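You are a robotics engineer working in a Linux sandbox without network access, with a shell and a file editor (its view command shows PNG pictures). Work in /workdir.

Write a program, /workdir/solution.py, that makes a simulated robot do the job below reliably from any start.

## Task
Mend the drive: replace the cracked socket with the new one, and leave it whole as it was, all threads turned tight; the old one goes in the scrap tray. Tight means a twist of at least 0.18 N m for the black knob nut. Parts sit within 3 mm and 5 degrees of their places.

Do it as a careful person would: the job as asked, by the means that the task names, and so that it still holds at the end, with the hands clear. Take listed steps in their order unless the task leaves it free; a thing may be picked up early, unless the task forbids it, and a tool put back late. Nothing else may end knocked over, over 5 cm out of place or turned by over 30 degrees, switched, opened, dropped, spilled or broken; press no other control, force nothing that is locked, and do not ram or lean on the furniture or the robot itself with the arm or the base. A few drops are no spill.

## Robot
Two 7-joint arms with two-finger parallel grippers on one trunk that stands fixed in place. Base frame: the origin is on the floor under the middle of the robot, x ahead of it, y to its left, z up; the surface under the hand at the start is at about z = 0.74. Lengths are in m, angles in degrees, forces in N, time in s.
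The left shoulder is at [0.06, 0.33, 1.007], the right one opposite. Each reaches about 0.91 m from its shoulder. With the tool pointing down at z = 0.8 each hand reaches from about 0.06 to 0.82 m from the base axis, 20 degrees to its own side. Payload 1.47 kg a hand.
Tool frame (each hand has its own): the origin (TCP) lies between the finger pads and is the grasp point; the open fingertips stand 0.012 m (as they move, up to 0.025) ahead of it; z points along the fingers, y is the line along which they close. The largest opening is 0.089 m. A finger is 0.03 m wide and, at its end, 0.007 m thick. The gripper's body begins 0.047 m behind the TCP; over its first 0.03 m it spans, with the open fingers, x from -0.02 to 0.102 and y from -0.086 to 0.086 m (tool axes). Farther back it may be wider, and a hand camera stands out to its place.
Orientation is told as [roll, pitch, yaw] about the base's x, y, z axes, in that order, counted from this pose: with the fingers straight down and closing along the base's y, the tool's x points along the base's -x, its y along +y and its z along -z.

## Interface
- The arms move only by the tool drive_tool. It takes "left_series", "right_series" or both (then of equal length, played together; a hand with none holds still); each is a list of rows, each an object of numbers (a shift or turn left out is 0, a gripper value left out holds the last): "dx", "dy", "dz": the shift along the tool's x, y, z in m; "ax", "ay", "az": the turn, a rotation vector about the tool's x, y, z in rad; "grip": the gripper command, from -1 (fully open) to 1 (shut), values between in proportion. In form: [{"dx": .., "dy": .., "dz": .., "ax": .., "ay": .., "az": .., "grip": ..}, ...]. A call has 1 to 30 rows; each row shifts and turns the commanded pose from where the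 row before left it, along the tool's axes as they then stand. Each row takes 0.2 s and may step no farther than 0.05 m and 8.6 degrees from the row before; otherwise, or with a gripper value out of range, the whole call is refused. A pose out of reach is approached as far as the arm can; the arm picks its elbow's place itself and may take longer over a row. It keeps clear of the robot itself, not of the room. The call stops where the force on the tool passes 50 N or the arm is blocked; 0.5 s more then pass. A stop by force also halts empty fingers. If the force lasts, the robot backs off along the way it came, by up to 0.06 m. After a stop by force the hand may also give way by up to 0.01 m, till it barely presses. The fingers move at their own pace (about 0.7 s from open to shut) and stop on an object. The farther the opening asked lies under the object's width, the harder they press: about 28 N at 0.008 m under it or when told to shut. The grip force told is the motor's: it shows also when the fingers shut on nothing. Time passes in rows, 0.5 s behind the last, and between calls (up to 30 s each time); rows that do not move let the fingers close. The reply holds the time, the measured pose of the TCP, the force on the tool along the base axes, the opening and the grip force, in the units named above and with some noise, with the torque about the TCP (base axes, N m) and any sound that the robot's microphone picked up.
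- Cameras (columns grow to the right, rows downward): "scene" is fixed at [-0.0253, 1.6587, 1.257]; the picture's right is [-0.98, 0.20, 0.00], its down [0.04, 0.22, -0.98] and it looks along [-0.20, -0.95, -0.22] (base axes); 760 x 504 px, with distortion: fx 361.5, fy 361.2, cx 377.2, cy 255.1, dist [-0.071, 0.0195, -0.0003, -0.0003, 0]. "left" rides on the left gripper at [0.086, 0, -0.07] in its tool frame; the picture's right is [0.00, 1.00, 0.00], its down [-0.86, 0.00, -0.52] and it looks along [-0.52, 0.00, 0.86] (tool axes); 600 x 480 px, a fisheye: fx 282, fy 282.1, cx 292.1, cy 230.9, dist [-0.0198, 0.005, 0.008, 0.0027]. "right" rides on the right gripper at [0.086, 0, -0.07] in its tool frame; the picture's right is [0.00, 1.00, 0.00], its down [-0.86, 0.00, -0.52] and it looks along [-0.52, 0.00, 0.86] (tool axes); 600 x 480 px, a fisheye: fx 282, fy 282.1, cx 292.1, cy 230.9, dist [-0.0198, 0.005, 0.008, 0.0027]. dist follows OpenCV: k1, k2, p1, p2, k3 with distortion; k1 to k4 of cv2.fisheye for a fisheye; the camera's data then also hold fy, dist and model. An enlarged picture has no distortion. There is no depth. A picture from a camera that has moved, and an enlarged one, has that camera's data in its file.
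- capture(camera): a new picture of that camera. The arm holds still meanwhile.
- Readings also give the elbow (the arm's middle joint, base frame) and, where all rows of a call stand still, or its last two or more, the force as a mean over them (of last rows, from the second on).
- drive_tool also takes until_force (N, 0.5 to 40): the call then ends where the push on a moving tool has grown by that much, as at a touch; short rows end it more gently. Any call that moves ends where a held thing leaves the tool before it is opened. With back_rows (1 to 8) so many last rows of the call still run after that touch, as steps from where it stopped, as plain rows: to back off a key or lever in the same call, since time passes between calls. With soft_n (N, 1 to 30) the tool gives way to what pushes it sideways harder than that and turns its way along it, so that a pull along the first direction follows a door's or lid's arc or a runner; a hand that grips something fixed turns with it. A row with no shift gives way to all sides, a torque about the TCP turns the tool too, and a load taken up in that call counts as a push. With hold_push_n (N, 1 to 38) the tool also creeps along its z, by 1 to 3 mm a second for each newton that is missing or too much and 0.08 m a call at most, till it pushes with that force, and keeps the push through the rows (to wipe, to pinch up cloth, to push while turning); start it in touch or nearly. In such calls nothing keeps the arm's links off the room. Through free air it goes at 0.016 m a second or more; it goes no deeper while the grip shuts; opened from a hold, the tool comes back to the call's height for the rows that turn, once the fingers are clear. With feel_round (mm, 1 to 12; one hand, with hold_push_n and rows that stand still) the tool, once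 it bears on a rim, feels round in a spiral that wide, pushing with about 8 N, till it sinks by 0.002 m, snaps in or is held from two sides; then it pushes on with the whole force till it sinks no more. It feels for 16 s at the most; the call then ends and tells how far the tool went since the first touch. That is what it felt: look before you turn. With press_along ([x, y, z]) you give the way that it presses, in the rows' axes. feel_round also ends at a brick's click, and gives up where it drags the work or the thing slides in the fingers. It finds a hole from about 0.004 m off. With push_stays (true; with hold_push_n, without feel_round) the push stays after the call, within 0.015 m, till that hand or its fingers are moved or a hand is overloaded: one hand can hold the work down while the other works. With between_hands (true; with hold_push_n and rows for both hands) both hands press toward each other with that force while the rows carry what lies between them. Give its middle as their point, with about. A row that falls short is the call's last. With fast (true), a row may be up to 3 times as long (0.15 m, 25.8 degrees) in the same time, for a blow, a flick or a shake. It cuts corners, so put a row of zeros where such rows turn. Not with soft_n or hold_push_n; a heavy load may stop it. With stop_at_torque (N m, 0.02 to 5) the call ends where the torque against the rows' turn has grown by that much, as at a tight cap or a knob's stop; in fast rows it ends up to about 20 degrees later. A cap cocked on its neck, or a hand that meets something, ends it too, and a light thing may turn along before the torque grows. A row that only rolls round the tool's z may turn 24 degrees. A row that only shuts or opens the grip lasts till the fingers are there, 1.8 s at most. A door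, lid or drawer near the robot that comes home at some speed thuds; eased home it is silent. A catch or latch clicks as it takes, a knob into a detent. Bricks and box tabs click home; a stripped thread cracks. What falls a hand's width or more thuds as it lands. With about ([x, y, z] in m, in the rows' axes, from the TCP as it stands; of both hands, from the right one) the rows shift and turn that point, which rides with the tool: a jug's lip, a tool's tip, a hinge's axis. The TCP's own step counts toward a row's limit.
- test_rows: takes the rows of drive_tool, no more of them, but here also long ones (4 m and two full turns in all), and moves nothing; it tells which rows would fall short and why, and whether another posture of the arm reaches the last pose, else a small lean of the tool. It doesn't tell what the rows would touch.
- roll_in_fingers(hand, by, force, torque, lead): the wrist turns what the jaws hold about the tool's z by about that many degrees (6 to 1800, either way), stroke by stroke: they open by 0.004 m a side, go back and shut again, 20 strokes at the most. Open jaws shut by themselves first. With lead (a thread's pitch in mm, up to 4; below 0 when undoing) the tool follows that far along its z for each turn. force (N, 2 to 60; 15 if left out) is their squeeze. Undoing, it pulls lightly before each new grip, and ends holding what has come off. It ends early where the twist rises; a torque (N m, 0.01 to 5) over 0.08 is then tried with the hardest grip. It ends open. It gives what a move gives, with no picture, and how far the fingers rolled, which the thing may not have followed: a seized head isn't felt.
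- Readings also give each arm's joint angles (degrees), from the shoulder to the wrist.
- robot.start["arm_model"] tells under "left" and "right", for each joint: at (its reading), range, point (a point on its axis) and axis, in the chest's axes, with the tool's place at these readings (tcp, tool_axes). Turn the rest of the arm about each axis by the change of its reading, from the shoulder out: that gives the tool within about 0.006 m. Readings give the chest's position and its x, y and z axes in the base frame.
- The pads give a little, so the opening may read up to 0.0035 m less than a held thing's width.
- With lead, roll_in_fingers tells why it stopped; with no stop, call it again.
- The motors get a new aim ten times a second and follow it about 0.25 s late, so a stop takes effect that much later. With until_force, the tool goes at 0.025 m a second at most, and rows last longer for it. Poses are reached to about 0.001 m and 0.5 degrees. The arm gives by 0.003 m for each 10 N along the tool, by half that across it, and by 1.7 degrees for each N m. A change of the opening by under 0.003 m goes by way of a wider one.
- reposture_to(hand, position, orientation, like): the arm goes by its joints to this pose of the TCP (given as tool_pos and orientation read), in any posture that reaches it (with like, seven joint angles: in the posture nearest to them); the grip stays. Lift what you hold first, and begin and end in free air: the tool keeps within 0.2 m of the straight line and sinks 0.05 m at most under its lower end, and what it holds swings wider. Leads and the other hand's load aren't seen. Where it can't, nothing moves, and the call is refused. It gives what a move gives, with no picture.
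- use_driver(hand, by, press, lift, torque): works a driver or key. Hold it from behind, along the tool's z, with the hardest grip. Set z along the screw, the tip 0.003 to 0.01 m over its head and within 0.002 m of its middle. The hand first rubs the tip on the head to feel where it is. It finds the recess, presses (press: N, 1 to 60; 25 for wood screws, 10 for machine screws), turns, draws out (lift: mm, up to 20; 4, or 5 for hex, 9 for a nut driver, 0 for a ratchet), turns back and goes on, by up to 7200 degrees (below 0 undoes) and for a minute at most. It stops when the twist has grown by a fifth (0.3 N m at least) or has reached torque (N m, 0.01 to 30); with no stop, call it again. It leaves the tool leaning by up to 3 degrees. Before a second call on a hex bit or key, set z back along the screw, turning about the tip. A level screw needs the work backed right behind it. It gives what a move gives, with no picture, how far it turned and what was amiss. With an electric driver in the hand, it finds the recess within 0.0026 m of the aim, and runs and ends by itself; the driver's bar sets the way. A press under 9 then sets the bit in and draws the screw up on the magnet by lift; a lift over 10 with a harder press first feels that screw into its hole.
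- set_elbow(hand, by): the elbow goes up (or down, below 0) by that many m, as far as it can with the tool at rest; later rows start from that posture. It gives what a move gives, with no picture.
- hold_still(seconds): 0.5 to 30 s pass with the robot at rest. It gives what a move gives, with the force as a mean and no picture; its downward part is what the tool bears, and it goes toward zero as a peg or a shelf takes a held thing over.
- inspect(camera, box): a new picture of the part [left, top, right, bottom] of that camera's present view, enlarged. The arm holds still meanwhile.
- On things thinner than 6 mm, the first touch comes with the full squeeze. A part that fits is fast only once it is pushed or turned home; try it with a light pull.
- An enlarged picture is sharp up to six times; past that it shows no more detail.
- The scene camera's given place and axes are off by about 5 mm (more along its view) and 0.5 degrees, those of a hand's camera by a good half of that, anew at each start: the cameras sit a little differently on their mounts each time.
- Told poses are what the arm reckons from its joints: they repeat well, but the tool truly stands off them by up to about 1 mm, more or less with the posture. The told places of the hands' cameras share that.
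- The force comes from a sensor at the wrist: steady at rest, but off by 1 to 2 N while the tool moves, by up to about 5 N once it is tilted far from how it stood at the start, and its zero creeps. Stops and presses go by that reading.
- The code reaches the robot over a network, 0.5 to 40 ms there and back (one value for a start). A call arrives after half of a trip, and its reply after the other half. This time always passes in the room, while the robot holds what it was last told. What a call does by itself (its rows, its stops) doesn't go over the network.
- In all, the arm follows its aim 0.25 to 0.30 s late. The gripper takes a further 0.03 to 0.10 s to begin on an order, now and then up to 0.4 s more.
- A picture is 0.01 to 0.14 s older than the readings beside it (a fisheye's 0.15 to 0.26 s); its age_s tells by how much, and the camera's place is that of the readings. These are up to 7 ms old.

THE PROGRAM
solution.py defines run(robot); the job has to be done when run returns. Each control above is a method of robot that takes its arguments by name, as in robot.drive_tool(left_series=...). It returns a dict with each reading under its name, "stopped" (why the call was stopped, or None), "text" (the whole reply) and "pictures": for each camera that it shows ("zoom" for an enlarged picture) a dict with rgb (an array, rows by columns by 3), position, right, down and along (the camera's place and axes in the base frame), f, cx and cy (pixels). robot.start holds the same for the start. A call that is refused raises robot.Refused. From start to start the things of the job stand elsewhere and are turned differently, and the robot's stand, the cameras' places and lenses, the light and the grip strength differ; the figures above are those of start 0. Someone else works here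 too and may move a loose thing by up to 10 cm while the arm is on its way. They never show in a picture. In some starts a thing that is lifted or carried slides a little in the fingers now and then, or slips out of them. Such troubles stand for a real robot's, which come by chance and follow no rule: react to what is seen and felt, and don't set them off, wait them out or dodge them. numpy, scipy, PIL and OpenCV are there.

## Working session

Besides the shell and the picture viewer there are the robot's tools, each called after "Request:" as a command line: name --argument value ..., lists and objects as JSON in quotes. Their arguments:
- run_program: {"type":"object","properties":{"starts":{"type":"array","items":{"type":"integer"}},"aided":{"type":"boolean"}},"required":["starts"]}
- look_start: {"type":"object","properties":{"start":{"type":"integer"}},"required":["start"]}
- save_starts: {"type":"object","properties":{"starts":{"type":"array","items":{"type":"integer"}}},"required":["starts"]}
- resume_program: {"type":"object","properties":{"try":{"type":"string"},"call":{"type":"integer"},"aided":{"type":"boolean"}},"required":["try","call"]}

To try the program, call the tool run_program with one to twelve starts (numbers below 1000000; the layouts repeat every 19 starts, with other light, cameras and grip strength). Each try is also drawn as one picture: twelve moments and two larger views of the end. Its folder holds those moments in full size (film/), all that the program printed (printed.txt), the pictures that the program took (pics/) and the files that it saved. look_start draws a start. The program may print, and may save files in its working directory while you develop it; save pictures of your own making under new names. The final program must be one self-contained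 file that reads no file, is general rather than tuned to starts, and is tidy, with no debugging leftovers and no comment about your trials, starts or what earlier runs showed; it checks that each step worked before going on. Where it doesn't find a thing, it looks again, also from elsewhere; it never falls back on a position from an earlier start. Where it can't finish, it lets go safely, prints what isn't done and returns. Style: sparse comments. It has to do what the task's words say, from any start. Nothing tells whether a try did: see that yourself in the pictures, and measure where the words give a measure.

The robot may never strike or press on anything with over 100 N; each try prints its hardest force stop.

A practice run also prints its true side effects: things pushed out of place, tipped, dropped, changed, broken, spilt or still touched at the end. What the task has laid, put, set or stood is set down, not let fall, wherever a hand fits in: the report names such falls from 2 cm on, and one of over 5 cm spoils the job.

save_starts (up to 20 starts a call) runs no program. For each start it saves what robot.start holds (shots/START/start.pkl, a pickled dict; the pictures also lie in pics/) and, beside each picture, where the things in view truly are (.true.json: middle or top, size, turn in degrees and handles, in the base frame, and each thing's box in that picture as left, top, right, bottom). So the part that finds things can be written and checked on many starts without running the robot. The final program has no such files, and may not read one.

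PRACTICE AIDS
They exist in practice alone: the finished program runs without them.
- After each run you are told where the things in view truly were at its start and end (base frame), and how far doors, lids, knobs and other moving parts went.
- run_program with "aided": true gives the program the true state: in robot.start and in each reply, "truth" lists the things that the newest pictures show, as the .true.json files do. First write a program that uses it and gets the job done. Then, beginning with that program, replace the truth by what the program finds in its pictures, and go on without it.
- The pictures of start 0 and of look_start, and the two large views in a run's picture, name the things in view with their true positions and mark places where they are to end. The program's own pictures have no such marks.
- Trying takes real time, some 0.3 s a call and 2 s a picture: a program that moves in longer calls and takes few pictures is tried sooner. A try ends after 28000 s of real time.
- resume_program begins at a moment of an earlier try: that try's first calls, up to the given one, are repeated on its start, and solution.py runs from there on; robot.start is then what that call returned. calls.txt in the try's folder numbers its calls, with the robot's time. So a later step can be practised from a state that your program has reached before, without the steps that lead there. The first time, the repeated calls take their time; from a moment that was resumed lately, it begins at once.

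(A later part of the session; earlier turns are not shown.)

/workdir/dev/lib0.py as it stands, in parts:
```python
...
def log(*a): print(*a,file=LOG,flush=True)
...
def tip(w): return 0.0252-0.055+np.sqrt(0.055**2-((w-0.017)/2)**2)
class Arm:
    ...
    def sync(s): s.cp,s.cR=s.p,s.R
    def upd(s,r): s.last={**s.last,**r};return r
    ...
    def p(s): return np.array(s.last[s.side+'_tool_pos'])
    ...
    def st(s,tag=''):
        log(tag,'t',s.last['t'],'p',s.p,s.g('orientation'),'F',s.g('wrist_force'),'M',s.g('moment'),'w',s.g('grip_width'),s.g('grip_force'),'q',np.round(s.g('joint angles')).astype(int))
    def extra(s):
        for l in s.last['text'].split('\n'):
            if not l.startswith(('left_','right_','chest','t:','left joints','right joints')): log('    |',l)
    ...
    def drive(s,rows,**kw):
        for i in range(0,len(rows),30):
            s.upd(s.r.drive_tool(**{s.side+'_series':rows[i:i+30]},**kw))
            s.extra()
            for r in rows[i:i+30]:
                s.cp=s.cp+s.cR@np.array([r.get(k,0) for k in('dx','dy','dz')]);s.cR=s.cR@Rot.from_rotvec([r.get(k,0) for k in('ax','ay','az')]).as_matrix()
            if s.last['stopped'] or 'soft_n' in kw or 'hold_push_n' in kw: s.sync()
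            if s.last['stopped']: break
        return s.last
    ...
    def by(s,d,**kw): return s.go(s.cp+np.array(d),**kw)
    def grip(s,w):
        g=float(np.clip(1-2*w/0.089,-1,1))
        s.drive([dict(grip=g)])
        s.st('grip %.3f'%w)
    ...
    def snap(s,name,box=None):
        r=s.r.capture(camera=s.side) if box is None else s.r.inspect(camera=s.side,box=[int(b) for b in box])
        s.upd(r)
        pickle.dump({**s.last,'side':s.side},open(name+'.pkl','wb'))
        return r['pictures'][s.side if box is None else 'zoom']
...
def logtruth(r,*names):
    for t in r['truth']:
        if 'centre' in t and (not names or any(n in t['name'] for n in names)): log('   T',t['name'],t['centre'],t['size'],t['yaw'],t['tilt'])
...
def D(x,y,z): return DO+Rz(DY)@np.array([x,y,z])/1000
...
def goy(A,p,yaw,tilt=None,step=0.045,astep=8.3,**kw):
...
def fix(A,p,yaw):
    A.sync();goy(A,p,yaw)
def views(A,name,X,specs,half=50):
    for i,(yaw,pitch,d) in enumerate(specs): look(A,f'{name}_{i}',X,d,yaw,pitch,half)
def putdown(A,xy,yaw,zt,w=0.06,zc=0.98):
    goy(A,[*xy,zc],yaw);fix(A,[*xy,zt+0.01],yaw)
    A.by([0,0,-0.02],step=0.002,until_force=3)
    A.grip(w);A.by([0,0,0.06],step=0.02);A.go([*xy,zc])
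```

```bash
cd /workdir; R=$(ls -d runs/* | tail -1); cut -c1-190 $R/log.txt | grep -v "^goy err \[ *-\?0\.[0-9]* *-\?0\.[0-9]* *-\?0\.[0-9]* *\]"; tail -1 $R/calls.txt; ls $R
```

```text
goy err [1.2 0.6 0.9] t 181.0 p [0.4512 0.2006 1.0009] [0.3, 0.3, 100.3] F [-0.7, -0.1, 0.3] M [-0.01, -0.1, 0.0] w 0.0496 0.1 q [ 133   24 -124  123   21   72  -79]
goy err [1.4 0.8 1.4] t 183.5 p [0.5104 0.0827 1.0379] [0.0, 0.2, 30.3] F [-0.5, 0.3, 0.2] M [-0.07, -0.08, 0.01] w 0.0496 0.1 q [ 147  -17 -109   96  -16   78 -109]
goy err [2.  0.4 1.4] t 186.4 p [0.5591 0.0486 1.0379] [0.2, 0.4, 80.1] F [-0.5, -0.2, -0.1] M [0.02, -0.09, 0.0] w 0.0496 0.1 q [ 166  -31 -119   79  -26   85  -55]
goy err [1.9 1.1 0.9] t 189.5 p [0.6244 0.0731 1.0374] [0.2, -0.1, 140.2] F [-0.5, -0.2, 0.4] M [0.01, -0.09, 0.0] w 0.0496 0.1 q [ 174  -42 -123   61  -34   93    1]
goy err [1.4 1.1 1.2] t 192.6 p [0.636  0.1416 1.0377] [0.1, -0.1, -159.9] F [-0.8, -0.1, 0.4] M [0.01, -0.12, 0.0] w 0.0496 0.1 q [ 166  -36 -128   67  -27   88   52]
goy err [2.1 0.6 0.9] t 195.6 p [0.5834 0.1858 1.0374] [0.0, 0.0, -100.0] F [-0.3, 0.1, 0.5] M [-0.04, -0.05, 0.0] w 0.0496 0.0 q [ 152  -19 -128   89  -15   79  106]
goy err [1.5 0.6 0.8] t 198.7 p [0.5174 0.162  1.0373] [-0.1, 0.3, -39.8] F [-0.5, 0.0, 0.4] M [-0.02, -0.09, 0.0] w 0.0496 0.1 q [ 147   -3 -126  103   -2   75  162]
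goy err [1.  0.2 0.4] t 201.8 p [0.5908 0.2379 0.9664] [0.0, -0.1, -99.8] F [-0.8, 0.0, 0.5] M [-0.02, -0.11, 0.0] w 0.0496 0.0 q [ 146  -20 -129  100  -16   68  101]
goy err [1.3 0.5 0.6] t 207.7 p [0.5849 0.2033 0.9666] [0.0, 0.2, 80.0] F [-0.4, 0.0, 0.3] M [-0.01, -0.07, 0.0] w 0.0496 0.0 q [132 -42 -98  98 -42  79 -59]
goy err [ 1.5 -0.4  1.7] t 209.6 p [0.5707 0.1163 0.9617] [0.1, 0.2, 80.4] F [-0.8, -0.1, 0.4] M [-0.01, -0.13, 0.0] w 0.0496 0.1 q [ 145  -43 -101   94  -42   79  -50]
grip 0.052 t 210.8 p [0.5706 0.1165 0.9616] [0.1, 0.2, 80.5] F [-0.5, 0.1, 0.4] M [-0.02, -0.09, 0.0] w 0.0514 0.0 q [ 145  -42 -101   94  -42   79  -50]
grip 0.000 t 212.9 p [0.5689 0.1175 0.8916] [0.1, 0.2, 80.5] F [-0.6, 0.0, 0.2] M [0.0, -0.1, 0.0] w 0.0374 27.7 q [ 146  -46 -106  101  -46   71  -47]
go err [-0.3  0.5 -0.6] t 215.6 p [0.5689 0.1172 0.9214] [0.1, 0.2, 80.5] F [-0.7, 0.1, -0.4] M [-0.03, -0.11, 0.0] w 0.0374 28.3 q [ 145  -44 -104   99  -44   74  -48]
go err [ 0.1  0.1 -1.1] t 216.8 p [0.5693 0.1168 0.9709] [0.1, 0.2, 80.5] F [-0.7, 0.0, 0.0] M [0.0, -0.11, 0.01] w 0.0374 28.1 q [ 145  -42 -101   94  -41   80  -50]
   T pulley guard [0.569, 0.116, 0.951] [0.236, 0.037, 0.029] -100.0 0
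goy err [-0.2 -1.6 -0.5] t 220.8 p [0.6198 0.4184 0.7845] [-0.1, 0.0, 80.5] F [-0.6, -0.1, -0.2] M [0.0, -0.11, 0.0] w 0.0374 28.1 q [ 119  -58 -113  100  -60   65  -74]
    | stopped in row 8 (left hand): the force on the tool changed by as much as was asked; the commanded pose now lies on the row's line, as far along as the tool got
go err [ 0.4 -1.   9.2] t 223.0 p [0.6204 0.419  0.7742] [-0.1, 0.2, 80.5] F [-0.5, 0.3, 1.2] M [-0.14, -0.08, 0.0] w 0.0374 28.1 q [ 120  -60 -114  100  -61   64  -73]
grip 0.060 t 223.9 p [0.6203 0.419  0.7742] [-0.1, 0.2, 80.5] F [-0.7, 0.0, 0.5] M [-0.01, -0.1, 0.0] w 0.0599 0.0 q [ 120  -59 -114  100  -61   64  -73]
go err [ 0.  -0.1  0.1] t 225.4 p [0.6204 0.4189 0.8343] [-0.1, 0.2, 80.5] F [-0.7, 0.0, 0.4] M [-0.01, -0.11, 0.0] w 0.0599 0.1 q [ 117  -55 -109   99  -56   69  -75]
go err [-0.8 -0.9  0.3] t 226.9 p [0.6192 0.4191 0.9803] [-0.1, 0.2, 80.5] F [-0.8, -0.2, 0.3] M [0.01, -0.13, 0.0] w 0.0599 0.2 q [116 -46 -98  88 -46  85 -81]
   T pulley guard [0.62, 0.418, 0.754] [0.236, 0.037, 0.029] -100.0 0
goy err [-0.7 -1.1 -0.7] t 228.9 p [0.4993 0.1989 0.9993] [-0.1, -0.1, 99.7] F [-0.3, 0.2, 0.5] M [-0.03, -0.06, -0.01] w 0.0599 0.2 q [108 -30 -78 114 -30  76 -40]
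    | left hand out of reach, approached as far as the arm can: row 2 (row 2: joint 1, 7 at its end (1 is at the shoulder); short by 0.013 m and 7.0 degrees)
goy err [15.4 28.  21.2] t 248.3 p [0.5305 0.1255 0.9606] [0.1, 0.0, -31.9] F [-0.6, 0.2, 0.6] M [-0.03, -0.08, -0.01] w 0.0599 0.0 q [ 175  -10 -150  108   -6   64  176]
goy err [15.5 27.5 20.3] t 252.0 p [0.5331 0.1267 0.9597] [0.2, 0.0, -122.0] F [-0.2, 0.0, 0.3] M [0.0, -0.03, 0.0] w 0.0599 0.1 q [ 146  -18 -116  107  -18   66   94]
goy err [15.2 26.8 20.8] t 255.7 p [0.5345 0.1235 0.9602] [0.2, 0.2, 148.0] F [-0.7, 0.0, 0.2] M [0.0, -0.11, -0.01] w 0.0599 0.1 q [ 137  -31 -100  105  -32   71   14]
goy err [14.6 28.  21. ] t 259.4 p [0.5314 0.123  0.9604] [-0.1, 0.2, 58.1] F [-0.5, 0.1, 0.4] M [-0.03, -0.09, -0.01] w 0.0599 0.1 q [135 -48 -89 104 -48  82 -65]
goy err [12.7 42.5 20.4] t 262.7 p [0.4927 0.1261 0.9486] [-0.1, -29.9, -1.8] F [0.5, 0.2, -0.1] M [-0.03, 0.05, -0.02] w 0.0599 0.0 q [ 114  -52  -71  136  -81   66 -100]
   T drive frame [0.563, 0.118, 0.805] [0.254, 0.123, 0.13] -100.0 0
   T new socket [0.359, 0.041, 0.752] [0.067, 0.022, 0.024] -84.0 0
   T keeper block [0.561, 0.069, 0.846] [0.022, 0.068, 0.02] -100.0 0
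   T drive motor [0.559, 0.147, 0.816] [0.085, 0.084, 0.128] -100.0 0
   T pulley guard [0.62, 0.418, 0.754] [0.236, 0.037, 0.029] -100.0 0
   T tension spring pack [0.517, 0.098, 0.864] [0.061, 0.014, 0.014] -100.0 0
   T black knob nut [0.4, 0.45, 0.75] [0.03, 0.03, 0.02] -176.0 0
   T black knob nut [0.339, 0.45, 0.75] [0.03, 0.03, 0.02] -173.0 0
   T cracked socket [0.564, 0.088, 0.828] [0.067, 0.022, 0.024] -100.0 0
   T drive leaflet [0.8, 0.12, 0.873] [0.42, 0.193, 0.265] -91.0 0
   T scrap tray [0.458, -0.145, 0.752] [0.14, 0.11, 0.025] -60.0 0
125 263.4 s inspect
calls.txt
film
film.png
gA_0.pkl
gA_1.pkl
gA_2.pkl
gA_3.pkl
gA_4.pkl
gA_5.pkl
g_held.pkl
g_put.pkl
g_up.pkl
gstud_0.pkl
gstud_1.pkl
log.txt
mA_0.pkl
mA_1.pkl
mA_2.pkl
mA_3.pkl
mA_4.pkl
mA_5.pkl
pics
printed.txt
sA_0.pkl
sA_1.pkl
sA_2.pkl
sA_3.pkl
sA_4.pkl
solution.py
```

```bash
cd /workdir; cat > dev/pk.py <<'EOF'
import sys,pickle,numpy as np
from PIL import Image, ImageDraw
cols=int(sys.argv[1]);fs=sys.argv[2:]
ims=[Image.fromarray(list(pickle.load(open(f,'rb'))['pictures'].values())[0]['rgb']) for f in fs]
w=max(m.size[0] for m in ims);h=max(m.size[1] for m in ims)
W=Image.new('RGB',(w*cols,h*((len(ims)+cols-1)//cols)))
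for i,m in enumerate(ims):
    m=m.point(lambda v:255*(v/255)**0.7).rotate(180); ImageDraw.Draw(m).text((3,3),fs[i][-28:],fill=(255,255,0)); W.paste(m,(w*(i%cols),h*(i//cols)))
W.save('/tmp/m.png')
EOF
R=runs/009_start0; python3 dev/pk.py 3 $R/mA_[0-5].pkl $R/gstud_0.pkl $R/sA_3.pkl $R/gA_0.pkl
```

```text
(no output)
```

View /tmp/m.png

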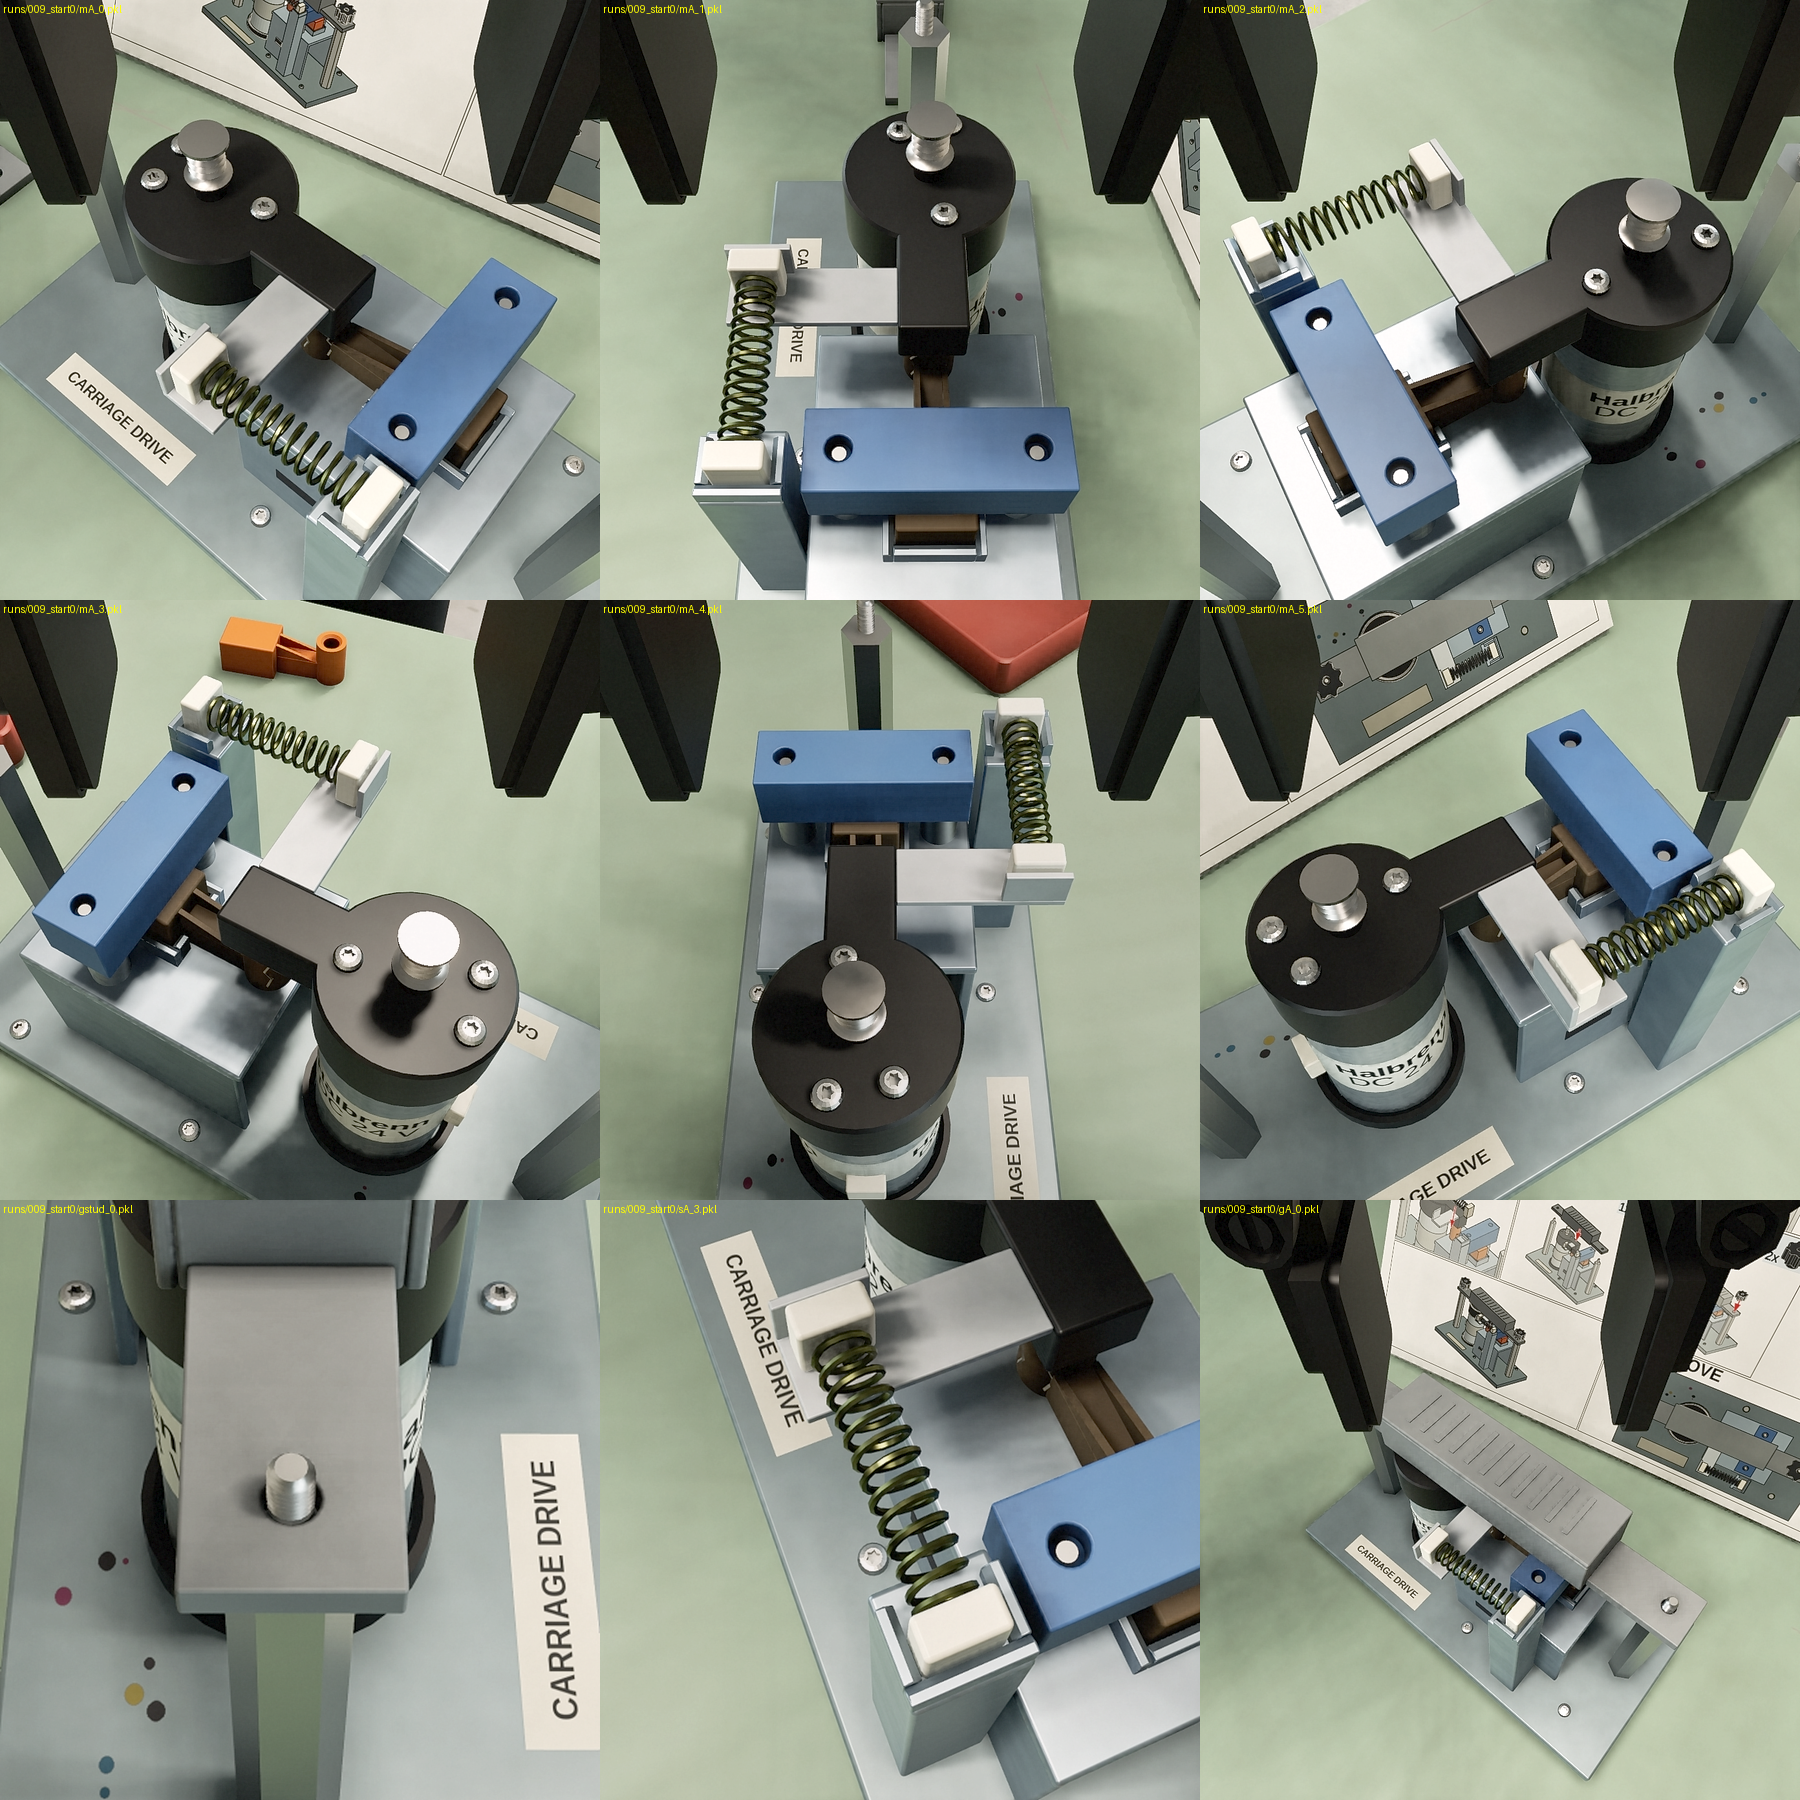

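```bash
cd /workdir; cat > dev/tri.py <<'EOF'
import pickle,numpy as np,cv2
from scipy.spatial.transform import Rotation as Rot
from scipy.optimize import least_squares
np.set_printoptions(precision=2,suppress=True,linewidth=200)
R0=np.diag([-1.,1.,-1.])
def rpy(o): return Rot.from_euler('xyz',o,degrees=True).as_matrix()@R0
def Rz(d): return Rot.from_euler('z',d,degrees=True).as_matrix()
class V:
    def __init__(s,f):
        d=pickle.load(open(f,'rb'));s.d=d;p=list(d['pictures'].values())[0];s.p=p;side=d['side']
        s.c=np.array(p['position']);s.R=np.array([p['right'],p['down'],p['along']]).T;s.Rt=rpy(d[side+'_orientation']);s.tp=np.array(d[side+'_tool_pos'])
    def pose(s,m): return s.c+s.Rt@m[:3]/1000, Rot.from_rotvec(s.Rt@np.radians(m[3:])).as_matrix()@s.R
    def proj(s,X,m):
        c,R=s.pose(m);v=(X-c)@R
        return v[...,:2]/v[...,2:]*s.p['f']+[s.p['cx'],s.p['cy']]
def uv(x,y): return np.array([599-x%600,599-y%600],float)
EOF
cat > dev/t1.py <<'EOF'
from tri import *
Vs=[V(f'../runs/009_start0/mA_{i}.pkl') for i in range(6)]
P={'pulley':[(204,137),(933,121),(1653,201),(428,934),(853,988),(1330,878)],
'kn':[(402,427),(838,447),(1319,319),(183,782),(943,755),(1665,852)],
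'kf':[(507,297),(1038,446),(1400,472),(83,905),(784,755),(1570,739)],
's1':[(260,515),(986,991),(1574,1081)],'s3':[(1543,566),(189,1129),(757,991)],'s4':[(574,465),(1241,460),(19,1028)],
'capscrew':[(263,207),(944,212),(1596,280),(347,957),(844,956),(1397,880)],
'armcorner+y':[(375,266),(968,325),(1488,361),(220,905),(829,847),(1507,817)],
}
ks=list(P)
def res(x):
    m=x[:6];r=[]
    for i,k in enumerate(ks):
        for (a,b) in P[k]: r+=list(Vs[a//600+3*(b//600)].proj(x[6+3*i:9+3*i],m)-uv(a,b))
    return np.r_[r,m[:3]/3,m[3:]/.3]
s=least_squares(res,np.r_[np.zeros(6),np.tile([.56,.1,.84],len(ks))],x_scale='jac')
print(s.x[:6],np.std(s.fun))
DO=np.array([0.5692,0.1167,0.74]);DY=-99.6
for i,k in enumerate(ks): print(k,(s.x[6+3*i:9+3*i]-DO)@Rz(DY)*1000)
EOF
cd dev; python3 t1.py
```

```text
[10.32 -0.12  6.13  0.17 -5.51  0.02] 17.721819626199693
pulley [-40.48   0.05 149.22]
kn [ 46.45 -24.45 130.3 ]
kf [ 46.35  23.52 130.54]
s1 [ 12.44 -41.89  51.15]
s3 [12.13 39.68 51.22]
s4 [77.06 11.71 88.85]
capscrew [-22.65   3.69 132.1 ]
armcorner+y [ 13.76   8.24 130.8 ]
```

```bash
cd /workdir/dev; sed -i "s/'s4':\[(574,465),(1241,460),(19,1028)\]/'s4':[(574,465),(19,1028)]/" t1.py; python3 t1.py
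```

```text
[-0.51  0.09 -0.38  0.11 -0.04  0.  ] 1.258374554136812
pulley [-40.68   0.15 139.57]
kn [ 47.48 -24.82 117.17]
kf [ 47.58  24.5  117.48]
s1 [ 13.19 -45.27  16.34]
s3 [13.48 45.54 17.49]
s4 [92.56 45.26 16.02]
capscrew [-23.1    4.   119.57]
armcorner+y [ 14.01   8.65 118.14]
```

```bash
cd /workdir; sed -i "s/            if s.last\['stopped'\] or 'soft_n'/            if 'out of reach' in s.last['text']: s.last['stopped']='reach'\n            if s.last['stopped'] or 'soft_n'/" dev/lib0.py
cat >> dev/lib0.py <<'EOF'
def pick(A,X,yaw,wopen,w,name,F=6,zc=0.96,wg=0.0):
    X=np.array(X)+[0,0,tip(w)]
    goy(A,[X[0],X[1],zc],yaw);A.grip(wopen);fix(A,X+[0,0,0.03],yaw);fix(A,X+[0,0,0.02],yaw)
    A.by([0,0,-0.02],step=0.004,until_force=5)
    A.snap(name+'_open',[192,190,392,390])
    A.grip(wg);A.snap(name+'_held',[192,190,392,390])
    A.by([0,0,0.03],step=0.005,until_force=F)
    A.snap(name+'_up',[192,190,392,390])
EOF
cat > dev/e6.py <<'EOF'
def run(robot):
    L=Arm(robot,'left')
    L.upd(robot.reposture_to(hand='left',position=[0.5,0.15,1.0],orientation=[0,0,80],like=[20,10,0,110,0,70,-80]));L.extra();L.sync();L.st('rep')
    pick(L,D(27.5,-48,119.5),DY+180,0.028,0.012,'spring');logtruth(L.last,'spring')
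    L.by([0,0,0.04])
    putdown(L,[0.40,0.33],DY+180,0.74+0.028,0.03);L.snap('s_put');logtruth(L.last,'spring')
    views(L,'sB',[0.40,0.33,0.747],[(80,0,.17),(140,0,.17),(200,0,.17),(260,0,.17)],70)
    goy(L,[0.4,0.33,1.0],80)
    pick(L,D(-40.5,0,100),DY+180,0.07,0.05,'motor',F=12);logtruth(L.last,'motor')
    L.by([0,0,0.11]);L.snap('motor_high')
    putdown(L,[0.50,0.40],DY+180,0.74+0.088+0.023,0.07,1.04);L.snap('m_put');logtruth(L.last,'motor')
    views(L,'mB',[0.50,0.39,0.81],[(80,0,.27),(140,0,.27),(200,0,.27),(260,0,.27),(320,0,.27),(20,-25,.3)],90)
    goy(L,[0.5,0.2,1.0],80)
    pick(L,D(47.5,0,103),DY+270,0.04,0.022,'keeper');logtruth(L.last,'keeper')
    L.by([0,0,0.06])
    putdown(L,[0.38,0.22],DY+270,0.74+0.031,0.04);L.snap('k_put');logtruth(L.last,'keeper')
    goy(L,[0.5,0.2,1.0],80)
    views(L,'cA',D(30,0,90),[(30,0,.2),(80,0,.2),(140,0,.2),(200,0,.2),(260,0,.2),(320,0,.2)],70)
    logtruth(L.last)
EOF
cat dev/lib0.py dev/e6.py > solution.py
cat > dev/lg.sh <<'EOF'
R=${1:-$(ls -d /workdir/runs/* | tail -1)}; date; cut -c1-175 $R/log.txt | grep -v "^goy\? err \[ *-\?[01]\.[0-9]* *-\?[01]\.[0-9]* *-\?[01]\.[0-9]* *\]"; tail -1 $R/calls.txt
EOF
```

```text
(no output)
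```

Request:
resume_program --try "009_start0" --call 125 --aided true

```text
start 0: the program ran to its end; ended at 392 s after 108 calls; force stops 0; side effects: none; picture: runs/010_start0/film.png
truly, at the start (base frame, m): drive frame middle [0.564, 0.118, 0.805], turned -100.0 degrees; new socket middle [0.359, 0.041, 0.752], turned -84.0 degrees; keeper block middle [0.562, 0.069, 0.846], turned -100.0 degrees; drive motor middle [0.56, 0.147, 0.816], turned -100.0 degrees; pulley guard middle [0.57, 0.117, 0.872], turned -100.0 degrees; tension spring pack middle [0.518, 0.098, 0.864], turned -100.0 degrees; black knob nut middle [0.587, 0.22, 0.873], turned -100.0 degrees; black knob nut middle [0.553, 0.013, 0.873], turned -100.0 degrees; cracked socket middle [0.565, 0.088, 0.828], turned -100.0 degrees; scrap tray top [0.458, -0.145, 0.744], turned -58.0 degrees; scrap tray middle [0.458, -0.145, 0.752], turned -60.0 degrees
truly, at the end (base frame, m): drive frame middle [0.563, 0.118, 0.805], turned -100.0 degrees; new socket middle [0.359, 0.041, 0.752], turned -84.0 degrees; keeper block middle [0.38, 0.221, 0.75], turned -99.0 degrees; drive motor middle [0.484, 0.391, 0.804], turned -100.0 degrees; pulley guard middle [0.62, 0.418, 0.754], turned -100.0 degrees; tension spring pack middle [0.4, 0.329, 0.747], turned -99.0 degrees; black knob nut middle [0.4, 0.45, 0.75], turned -176.0 degrees; black knob nut middle [0.339, 0.45, 0.75], turned -173.0 degrees; cracked socket middle [0.564, 0.088, 0.828], turned -100.0 degrees; scrap tray top [0.458, -0.145, 0.744], turned -58.0 degrees; drive leaflet middle [0.8, 0.12, 0.873], turned -91.0 degrees; scrap tray middle [0.458, -0.145, 0.752], turned -60.0 degrees
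```

```bash
bash /workdir/dev/lg.sh
```

```text
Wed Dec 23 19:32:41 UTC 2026
rep t 265.9 p [0.5005 0.1504 1.    ] [0.1, -0.1, 80.0] F [-0.3, 0.5, 0.4] M [-0.07, -0.06, -0.01] w 0.0599 0.1 q [ 28   0  -6 111   0  69 -78]
grip 0.028 t 268.4 p [0.5165 0.0966 0.9597] [-0.1, 0.0, 80.6] F [-0.5, 0.0, 0.5] M [-0.01, -0.07, -0.01] w 0.0281 0.1 q [ 24   8   4 108  -1  64 -72]
grip 0.000 t 273.1 p [0.517  0.0979 0.8846] [0.2, 0.4, 80.4] F [-3.4, 0.8, 1.2] M [0.03, -0.04, -0.11] w 0.0115 28.3 q [ 23  13   4 114  -1  52 -72]
    | heard: pop
   T tension spring pack [0.518, 0.098, 0.894] [0.061, 0.014, 0.014] -100.0 0
    | stopped in row 8 (left hand): the force on the tool changed by as much as was asked; the commanded pose now lies on the row's line, as far along as the tool got
go err [ 0.4 -0.4  9.5] t 282.0 p [0.4004 0.3296 0.7675] [-0.1, 0.1, 80.5] F [-0.5, 0.0, 0.3] M [0.0, -0.09, -0.01] w 0.0111 27.4 q [  14    1  -14  156    1   23 -100]
grip 0.030 t 282.9 p [0.4003 0.3296 0.7675] [-0.1, 0.1, 80.5] F [-0.5, 0.0, 0.2] M [-0.02, -0.08, -0.01] w 0.03 0.2 q [  14    1  -14  156    1   23 -100]
   T tension spring pack [0.4, 0.329, 0.747] [0.061, 0.014, 0.014] -99.0 0
grip 0.070 t 305.5 p [0.5767 0.156  0.9594] [0.3, -0.1, 80.6] F [-0.8, 0.1, 0.7] M [-0.02, -0.11, -0.01] w 0.0699 0.0 q [ 30  15 -13  99   4  66 -83]
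grip 0.000 t 310.7 p [0.5762 0.1564 0.8628] [0.3, 0.0, 80.6] F [-0.7, 0.0, 0.6] M [-0.01, -0.11, -0.02] w 0.054 28.6 q [ 31  21 -14 108   6  52 -85]
   T drive motor [0.559, 0.148, 0.846] [0.085, 0.084, 0.128] -100.0 0
    | stopped in row 8 (left hand): the force on the tool changed by as much as was asked; the commanded pose now lies on the row's line, as far along as the tool got
go err [-0.1  0.1 10.1] t 319.7 p [0.4999 0.4001 0.8511] [0.1, 0.1, 80.5] F [-0.4, 0.0, -4.6] M [0.0, -0.06, -0.02] w 0.054 27.6 q [  15    6  -24  132    4   44 -111]
grip 0.070 t 320.6 p [0.5003 0.3995 0.8514] [0.1, 0.1, 80.5] F [-0.6, 0.0, 0.3] M [-0.02, -0.09, -0.02] w 0.0696 0.0 q [  15    6  -24  132    4   44 -111]
   T drive motor [0.484, 0.391, 0.804] [0.085, 0.084, 0.128] -100.0 0
goy err [-1.4 -2.  -0.5] t 353.0 p [0.5599 0.0679 0.9595] [-0.1, -0.1, 170.2] F [-0.7, 0.2, 0.2] M [-0.04, -0.11, -0.02] w 0.0696 0.1 q [ 76  32 -62  93  29  73  -1]
grip 0.040 t 353.9 p [0.56   0.068  0.9595] [-0.1, -0.1, 170.2] F [-0.5, 0.1, 0.3] M [-0.03, -0.08, -0.02] w 0.0396 0.0 q [ 76  32 -62  93  29  73  -1]
grip 0.000 t 358.8 p [0.5618 0.0691 0.8688] [0.4, 0.4, 170.7] F [-0.4, -0.1, 0.7] M [-0.01, -0.09, -0.03] w 0.0218 27.6 q [ 74  38 -57 101  36  61  -5]
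   T keeper block [0.561, 0.069, 0.877] [0.022, 0.068, 0.02] -100.0 0
    | stopped in row 6 (left hand): the force on the tool changed by as much as was asked; the commanded pose now lies on the row's line, as far along as the tool got
go err [ 1.   0.5 12.1] t 367.4 p [0.381  0.2205 0.7731] [-0.2, 0.1, 170.6] F [-0.3, -0.3, 1.6] M [-0.05, -0.09, -0.03] w 0.0218 27.8 q [111   9 -88 155  20  26  -5]
grip 0.040 t 368.4 p [0.3809 0.2205 0.7731] [-0.2, 0.1, 170.6] F [-0.2, 0.2, 0.5] M [-0.04, -0.03, -0.02] w 0.04 0.0 q [111   9 -88 155  20  26  -5]
   T keeper block [0.38, 0.221, 0.75] [0.022, 0.068, 0.02] -99.0 0
   T drive frame [0.563, 0.118, 0.805] [0.254, 0.123, 0.13] -100.0 0
   T new socket [0.359, 0.041, 0.752] [0.067, 0.022, 0.024] -84.0 0
   T keeper block [0.38, 0.221, 0.75] [0.022, 0.068, 0.02] -99.0 0
   T drive motor [0.484, 0.391, 0.804] [0.085, 0.084, 0.128] -100.0 0
   T pulley guard [0.62, 0.418, 0.754] [0.236, 0.037, 0.029] -100.0 0
   T tension spring pack [0.4, 0.329, 0.747] [0.061, 0.014, 0.014] -99.0 0
   T black knob nut [0.4, 0.45, 0.75] [0.03, 0.03, 0.02] -176.0 0
   T black knob nut [0.339, 0.45, 0.75] [0.03, 0.03, 0.02] -173.0 0
   T cracked socket [0.564, 0.088, 0.828] [0.067, 0.022, 0.024] -100.0 0
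   T drive leaflet [0.8, 0.12, 0.873] [0.42, 0.193, 0.265] -91.0 0
   T scrap tray [0.458, -0.145, 0.752] [0.14, 0.11, 0.025] -60.0 0
233 392.3 s inspect
```

```bash
cd /workdir; R=runs/010_start0; grep -n -B2 -A3 "pop" $R/log.txt | cut -c1-170; python3 dev/pk.py 3 $R/cA_[0235].pkl $R/spring_held.pkl $R/sB_2.pkl $R/mB_[025].pkl
```

```text
6-go err [ 0.7 -0.2 -0.7] t 272.1 p [0.518  0.0974 0.8839] [0.1, -0.1, 80.6] F [-0.5, 0.1, 0.4] M [-0.02, -0.08, 0.0] w 0.0281 0.0 q [ 23  14   4 114  -1  52 -72]
7-grip 0.000 t 273.1 p [0.517  0.0979 0.8846] [0.2, 0.4, 80.4] F [-3.4, 0.8, 1.2] M [0.03, -0.04, -0.11] w 0.0115 28.3 q [ 23  13   4 114  -1  52 -72]
8:    | heard: pop
9-go err [ 1.1  0.6 -0. ] t 275.1 p [0.5184 0.0982 0.9146] [0.1, 0.4, 80.6] F [-0.7, 0.3, 0.1] M [-0.05, -0.11, -0.01] w 0.0111 28.3 q [ 23  11   4 112   0  57 -72]
10-   T tension spring pack [0.518, 0.098, 0.894] [0.061, 0.014, 0.014] -100.0 0
11-go err [0.2 0.6 0.5] t 276.2 p [0.5175 0.0982 0.9551] [0.0, 0.4, 80.6] F [-0.7, 0.2, 0.3] M [-0.04, -0.11, -0.01] w 0.0111 27.9 q [ 23   9   4 108   0  63 -72]
```

View /tmp/m.png

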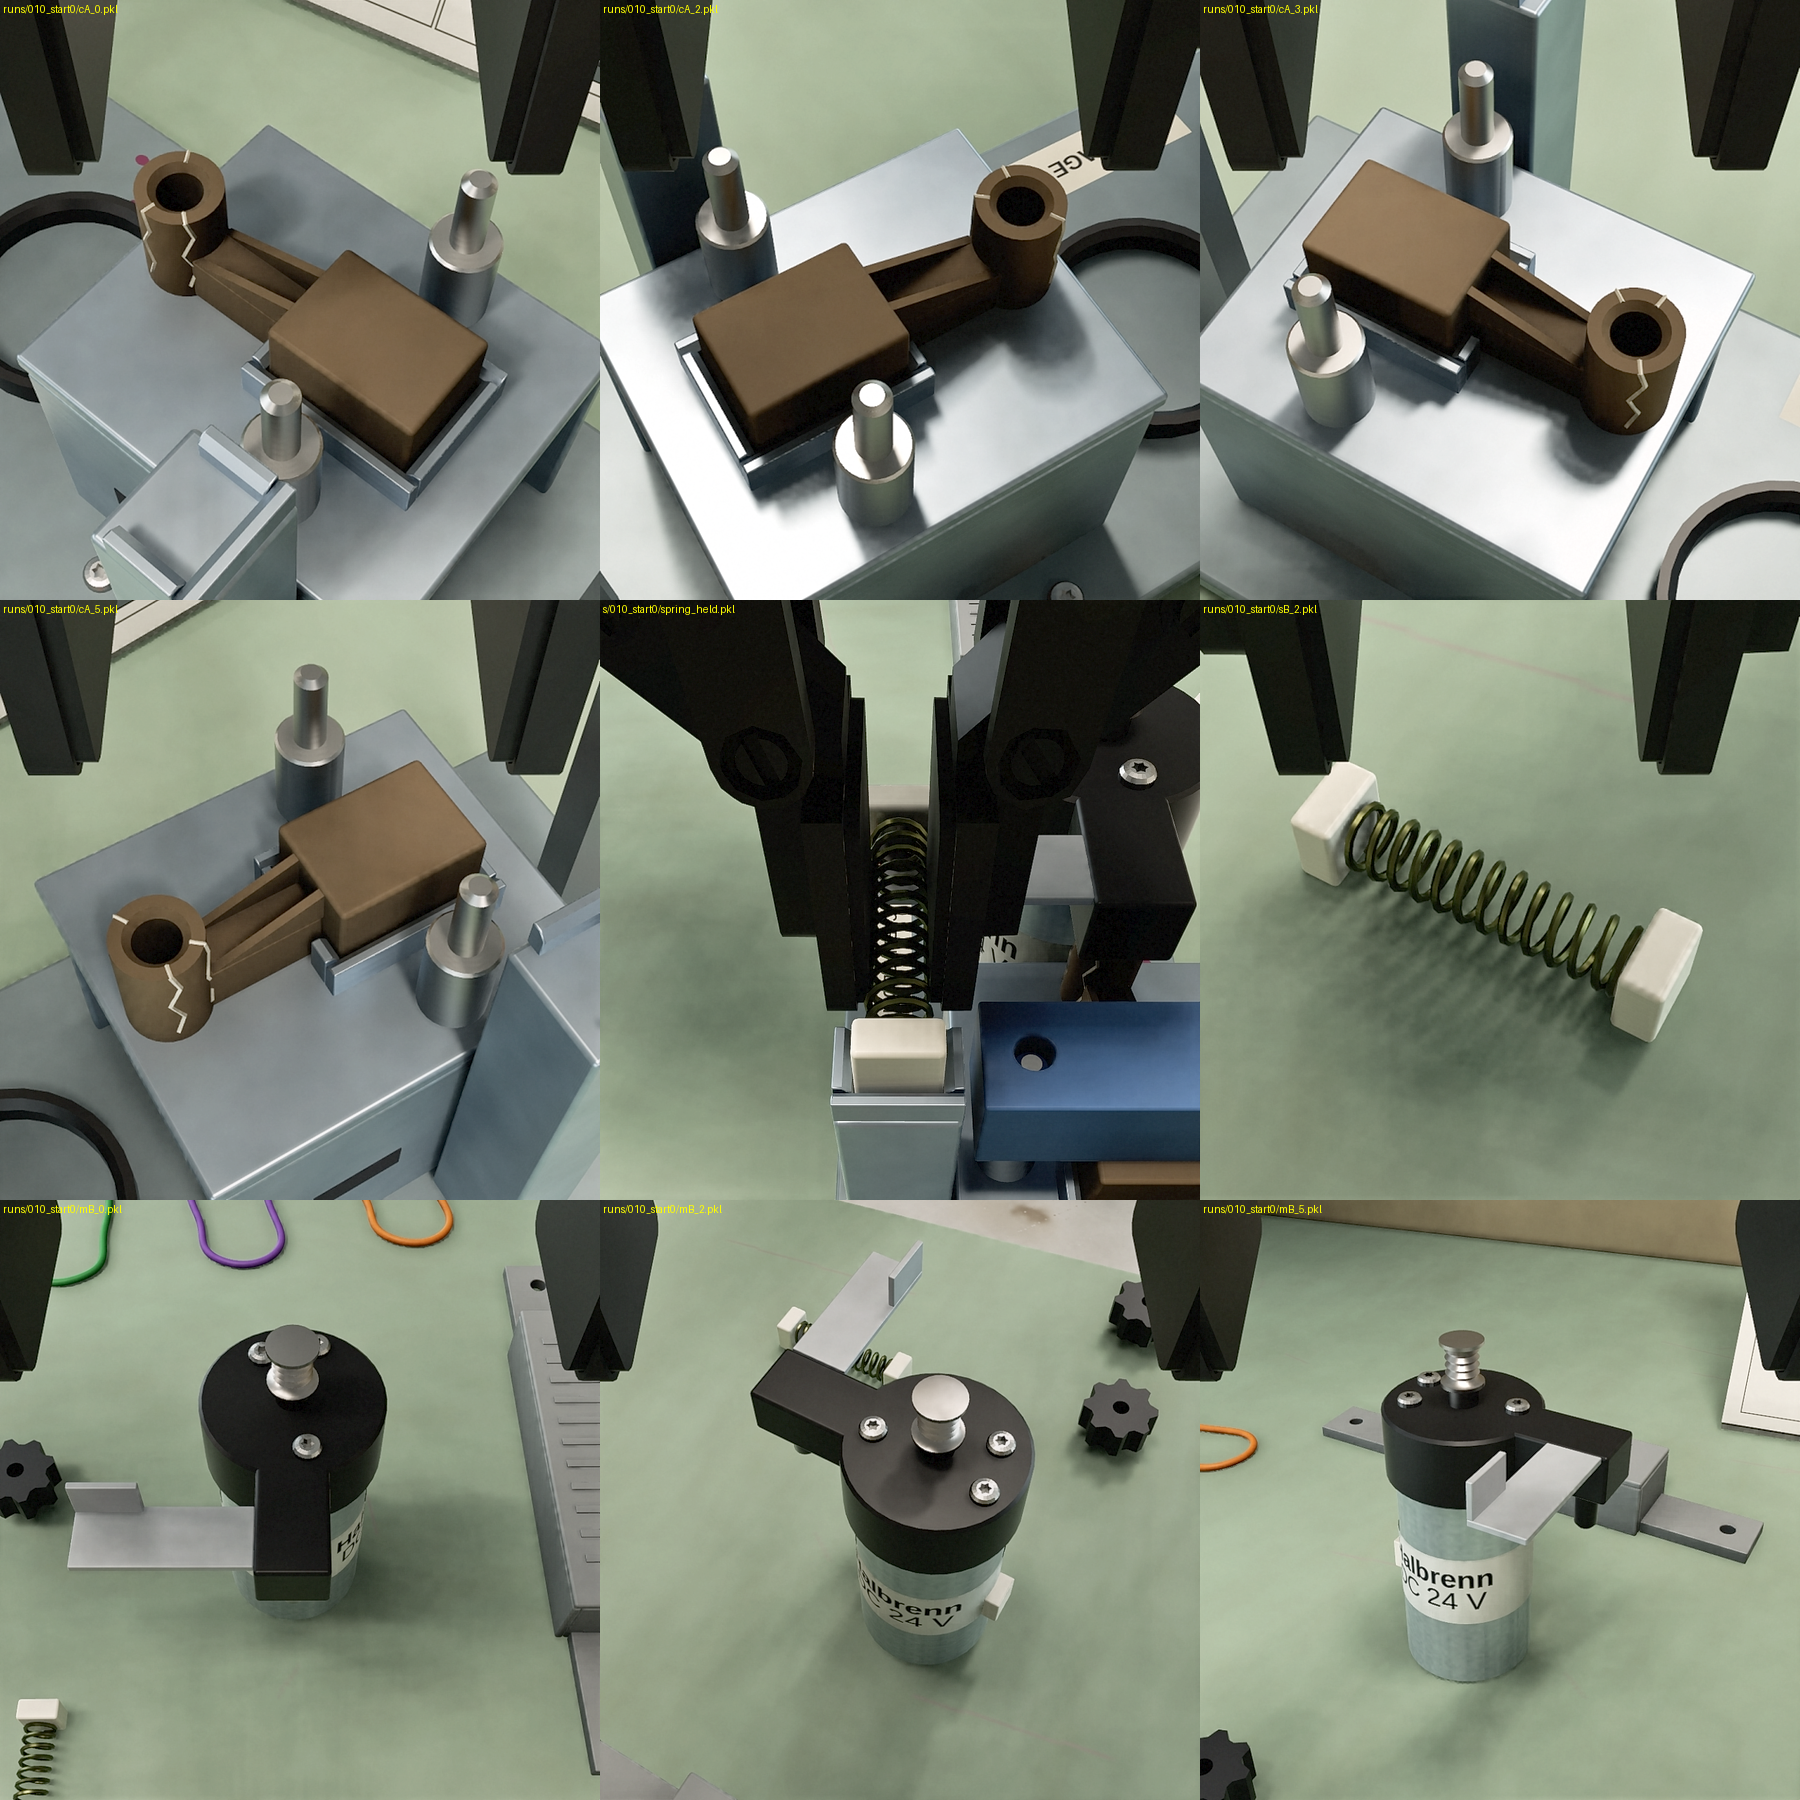

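```bash
cd /workdir; cat > dev/e7.py <<'EOF'
def run(robot):
    L=Arm(robot,'left');Rr=Arm(robot,'right')
    goy(L,[0.5,0.15,1.0],170)
    # side look at the left gripper by the right camera
    Rr.last=L.last
    pick(L,D(29.5,0,84),DY+270,0.076,0.067,'old');logtruth(L.last,'crack')
    L.by([0,0,0.06])
    goy(L,[0.458,-0.145,0.9],120);L.snap('tray')
    putdown(L,[0.458,-0.145],120,0.744+0.028,0.078,0.9);L.snap('c_put');logtruth(L.last,'crack')
    views(L,'tA',[0.458,-0.145,0.75],[(30,0,.25),(90,0,.25),(150,0,.25)],110)
    goy(L,[0.5,0.05,1.0],100)
    views(L,'fA',D(30,0,90),[(30,0,.2),(80,0,.2),(140,0,.2),(200,0,.2),(260,0,.2),(320,0,.2)],90)
    views(L,'fB',D(0,0,60),[(260,0,.33),(170,0,.33),(80,0,.33),(20,-20,.33)],130)
    views(L,'nB',[0.359,0.041,0.752],[(20,-25,.2),(60,0,.18),(120,0,.18),(180,0,.18),(240,0,.18)],65)
    views(L,'kB',[0.38,0.221,0.75],[(240,0,.18),(170,0,.18),(100,0,.18)],70)
    views(L,'uB',[0.4,0.45,0.75],[(100,0,.17),(170,0,.17),(240,0,.17)],50)
    goy(L,[0.4,0.45,1.0],200);goy(L,[0.6,0.42,1.0],200)
    views(L,'gB',[0.62,0.418,0.754],[(260,0,.3),(170,0,.3),(100,0,.3),(40,0,.3)],130)
    logtruth(L.last)
EOF
cat dev/lib0.py dev/e7.py > solution.py
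```

```text
(no output)
```

Request:
resume_program --try "010_start0" --call 233 --aided true

```text
start 0: the program ran to its end; ended at 504 s after 108 calls; force stops 0; side effects: none; picture: runs/011_start0/film.png
truly, at the start (base frame, m): drive frame middle [0.564, 0.118, 0.805], turned -100.0 degrees; new socket middle [0.359, 0.041, 0.752], turned -84.0 degrees; keeper block middle [0.562, 0.069, 0.846], turned -100.0 degrees; drive motor middle [0.56, 0.147, 0.816], turned -100.0 degrees; pulley guard middle [0.57, 0.117, 0.872], turned -100.0 degrees; tension spring pack middle [0.518, 0.098, 0.864], turned -100.0 degrees; black knob nut middle [0.587, 0.22, 0.873], turned -100.0 degrees; black knob nut middle [0.553, 0.013, 0.873], turned -100.0 degrees; cracked socket middle [0.565, 0.088, 0.828], turned -100.0 degrees; scrap tray top [0.458, -0.145, 0.744], turned -58.0 degrees; scrap tray middle [0.458, -0.145, 0.752], turned -60.0 degrees
truly, at the end (base frame, m): drive frame middle [0.563, 0.118, 0.805], turned -100.0 degrees; new socket middle [0.359, 0.041, 0.752], turned -84.0 degrees; keeper block middle [0.38, 0.221, 0.75], turned -99.0 degrees; drive motor middle [0.501, 0.44, 0.804], turned -165.0 degrees; pulley guard middle [0.62, 0.418, 0.754], turned -100.0 degrees; tension spring pack middle [0.4, 0.329, 0.747], turned -99.0 degrees; black knob nut middle [0.4, 0.45, 0.75], turned -176.0 degrees; black knob nut middle [0.339, 0.45, 0.75], turned -173.0 degrees; cracked socket middle [0.422, -0.13, 0.755], turned 94.0 degrees; scrap tray top [0.457, -0.145, 0.744], turned -57.0 degrees; drive leaflet middle [0.8, 0.12, 0.873], turned -91.0 degrees
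```

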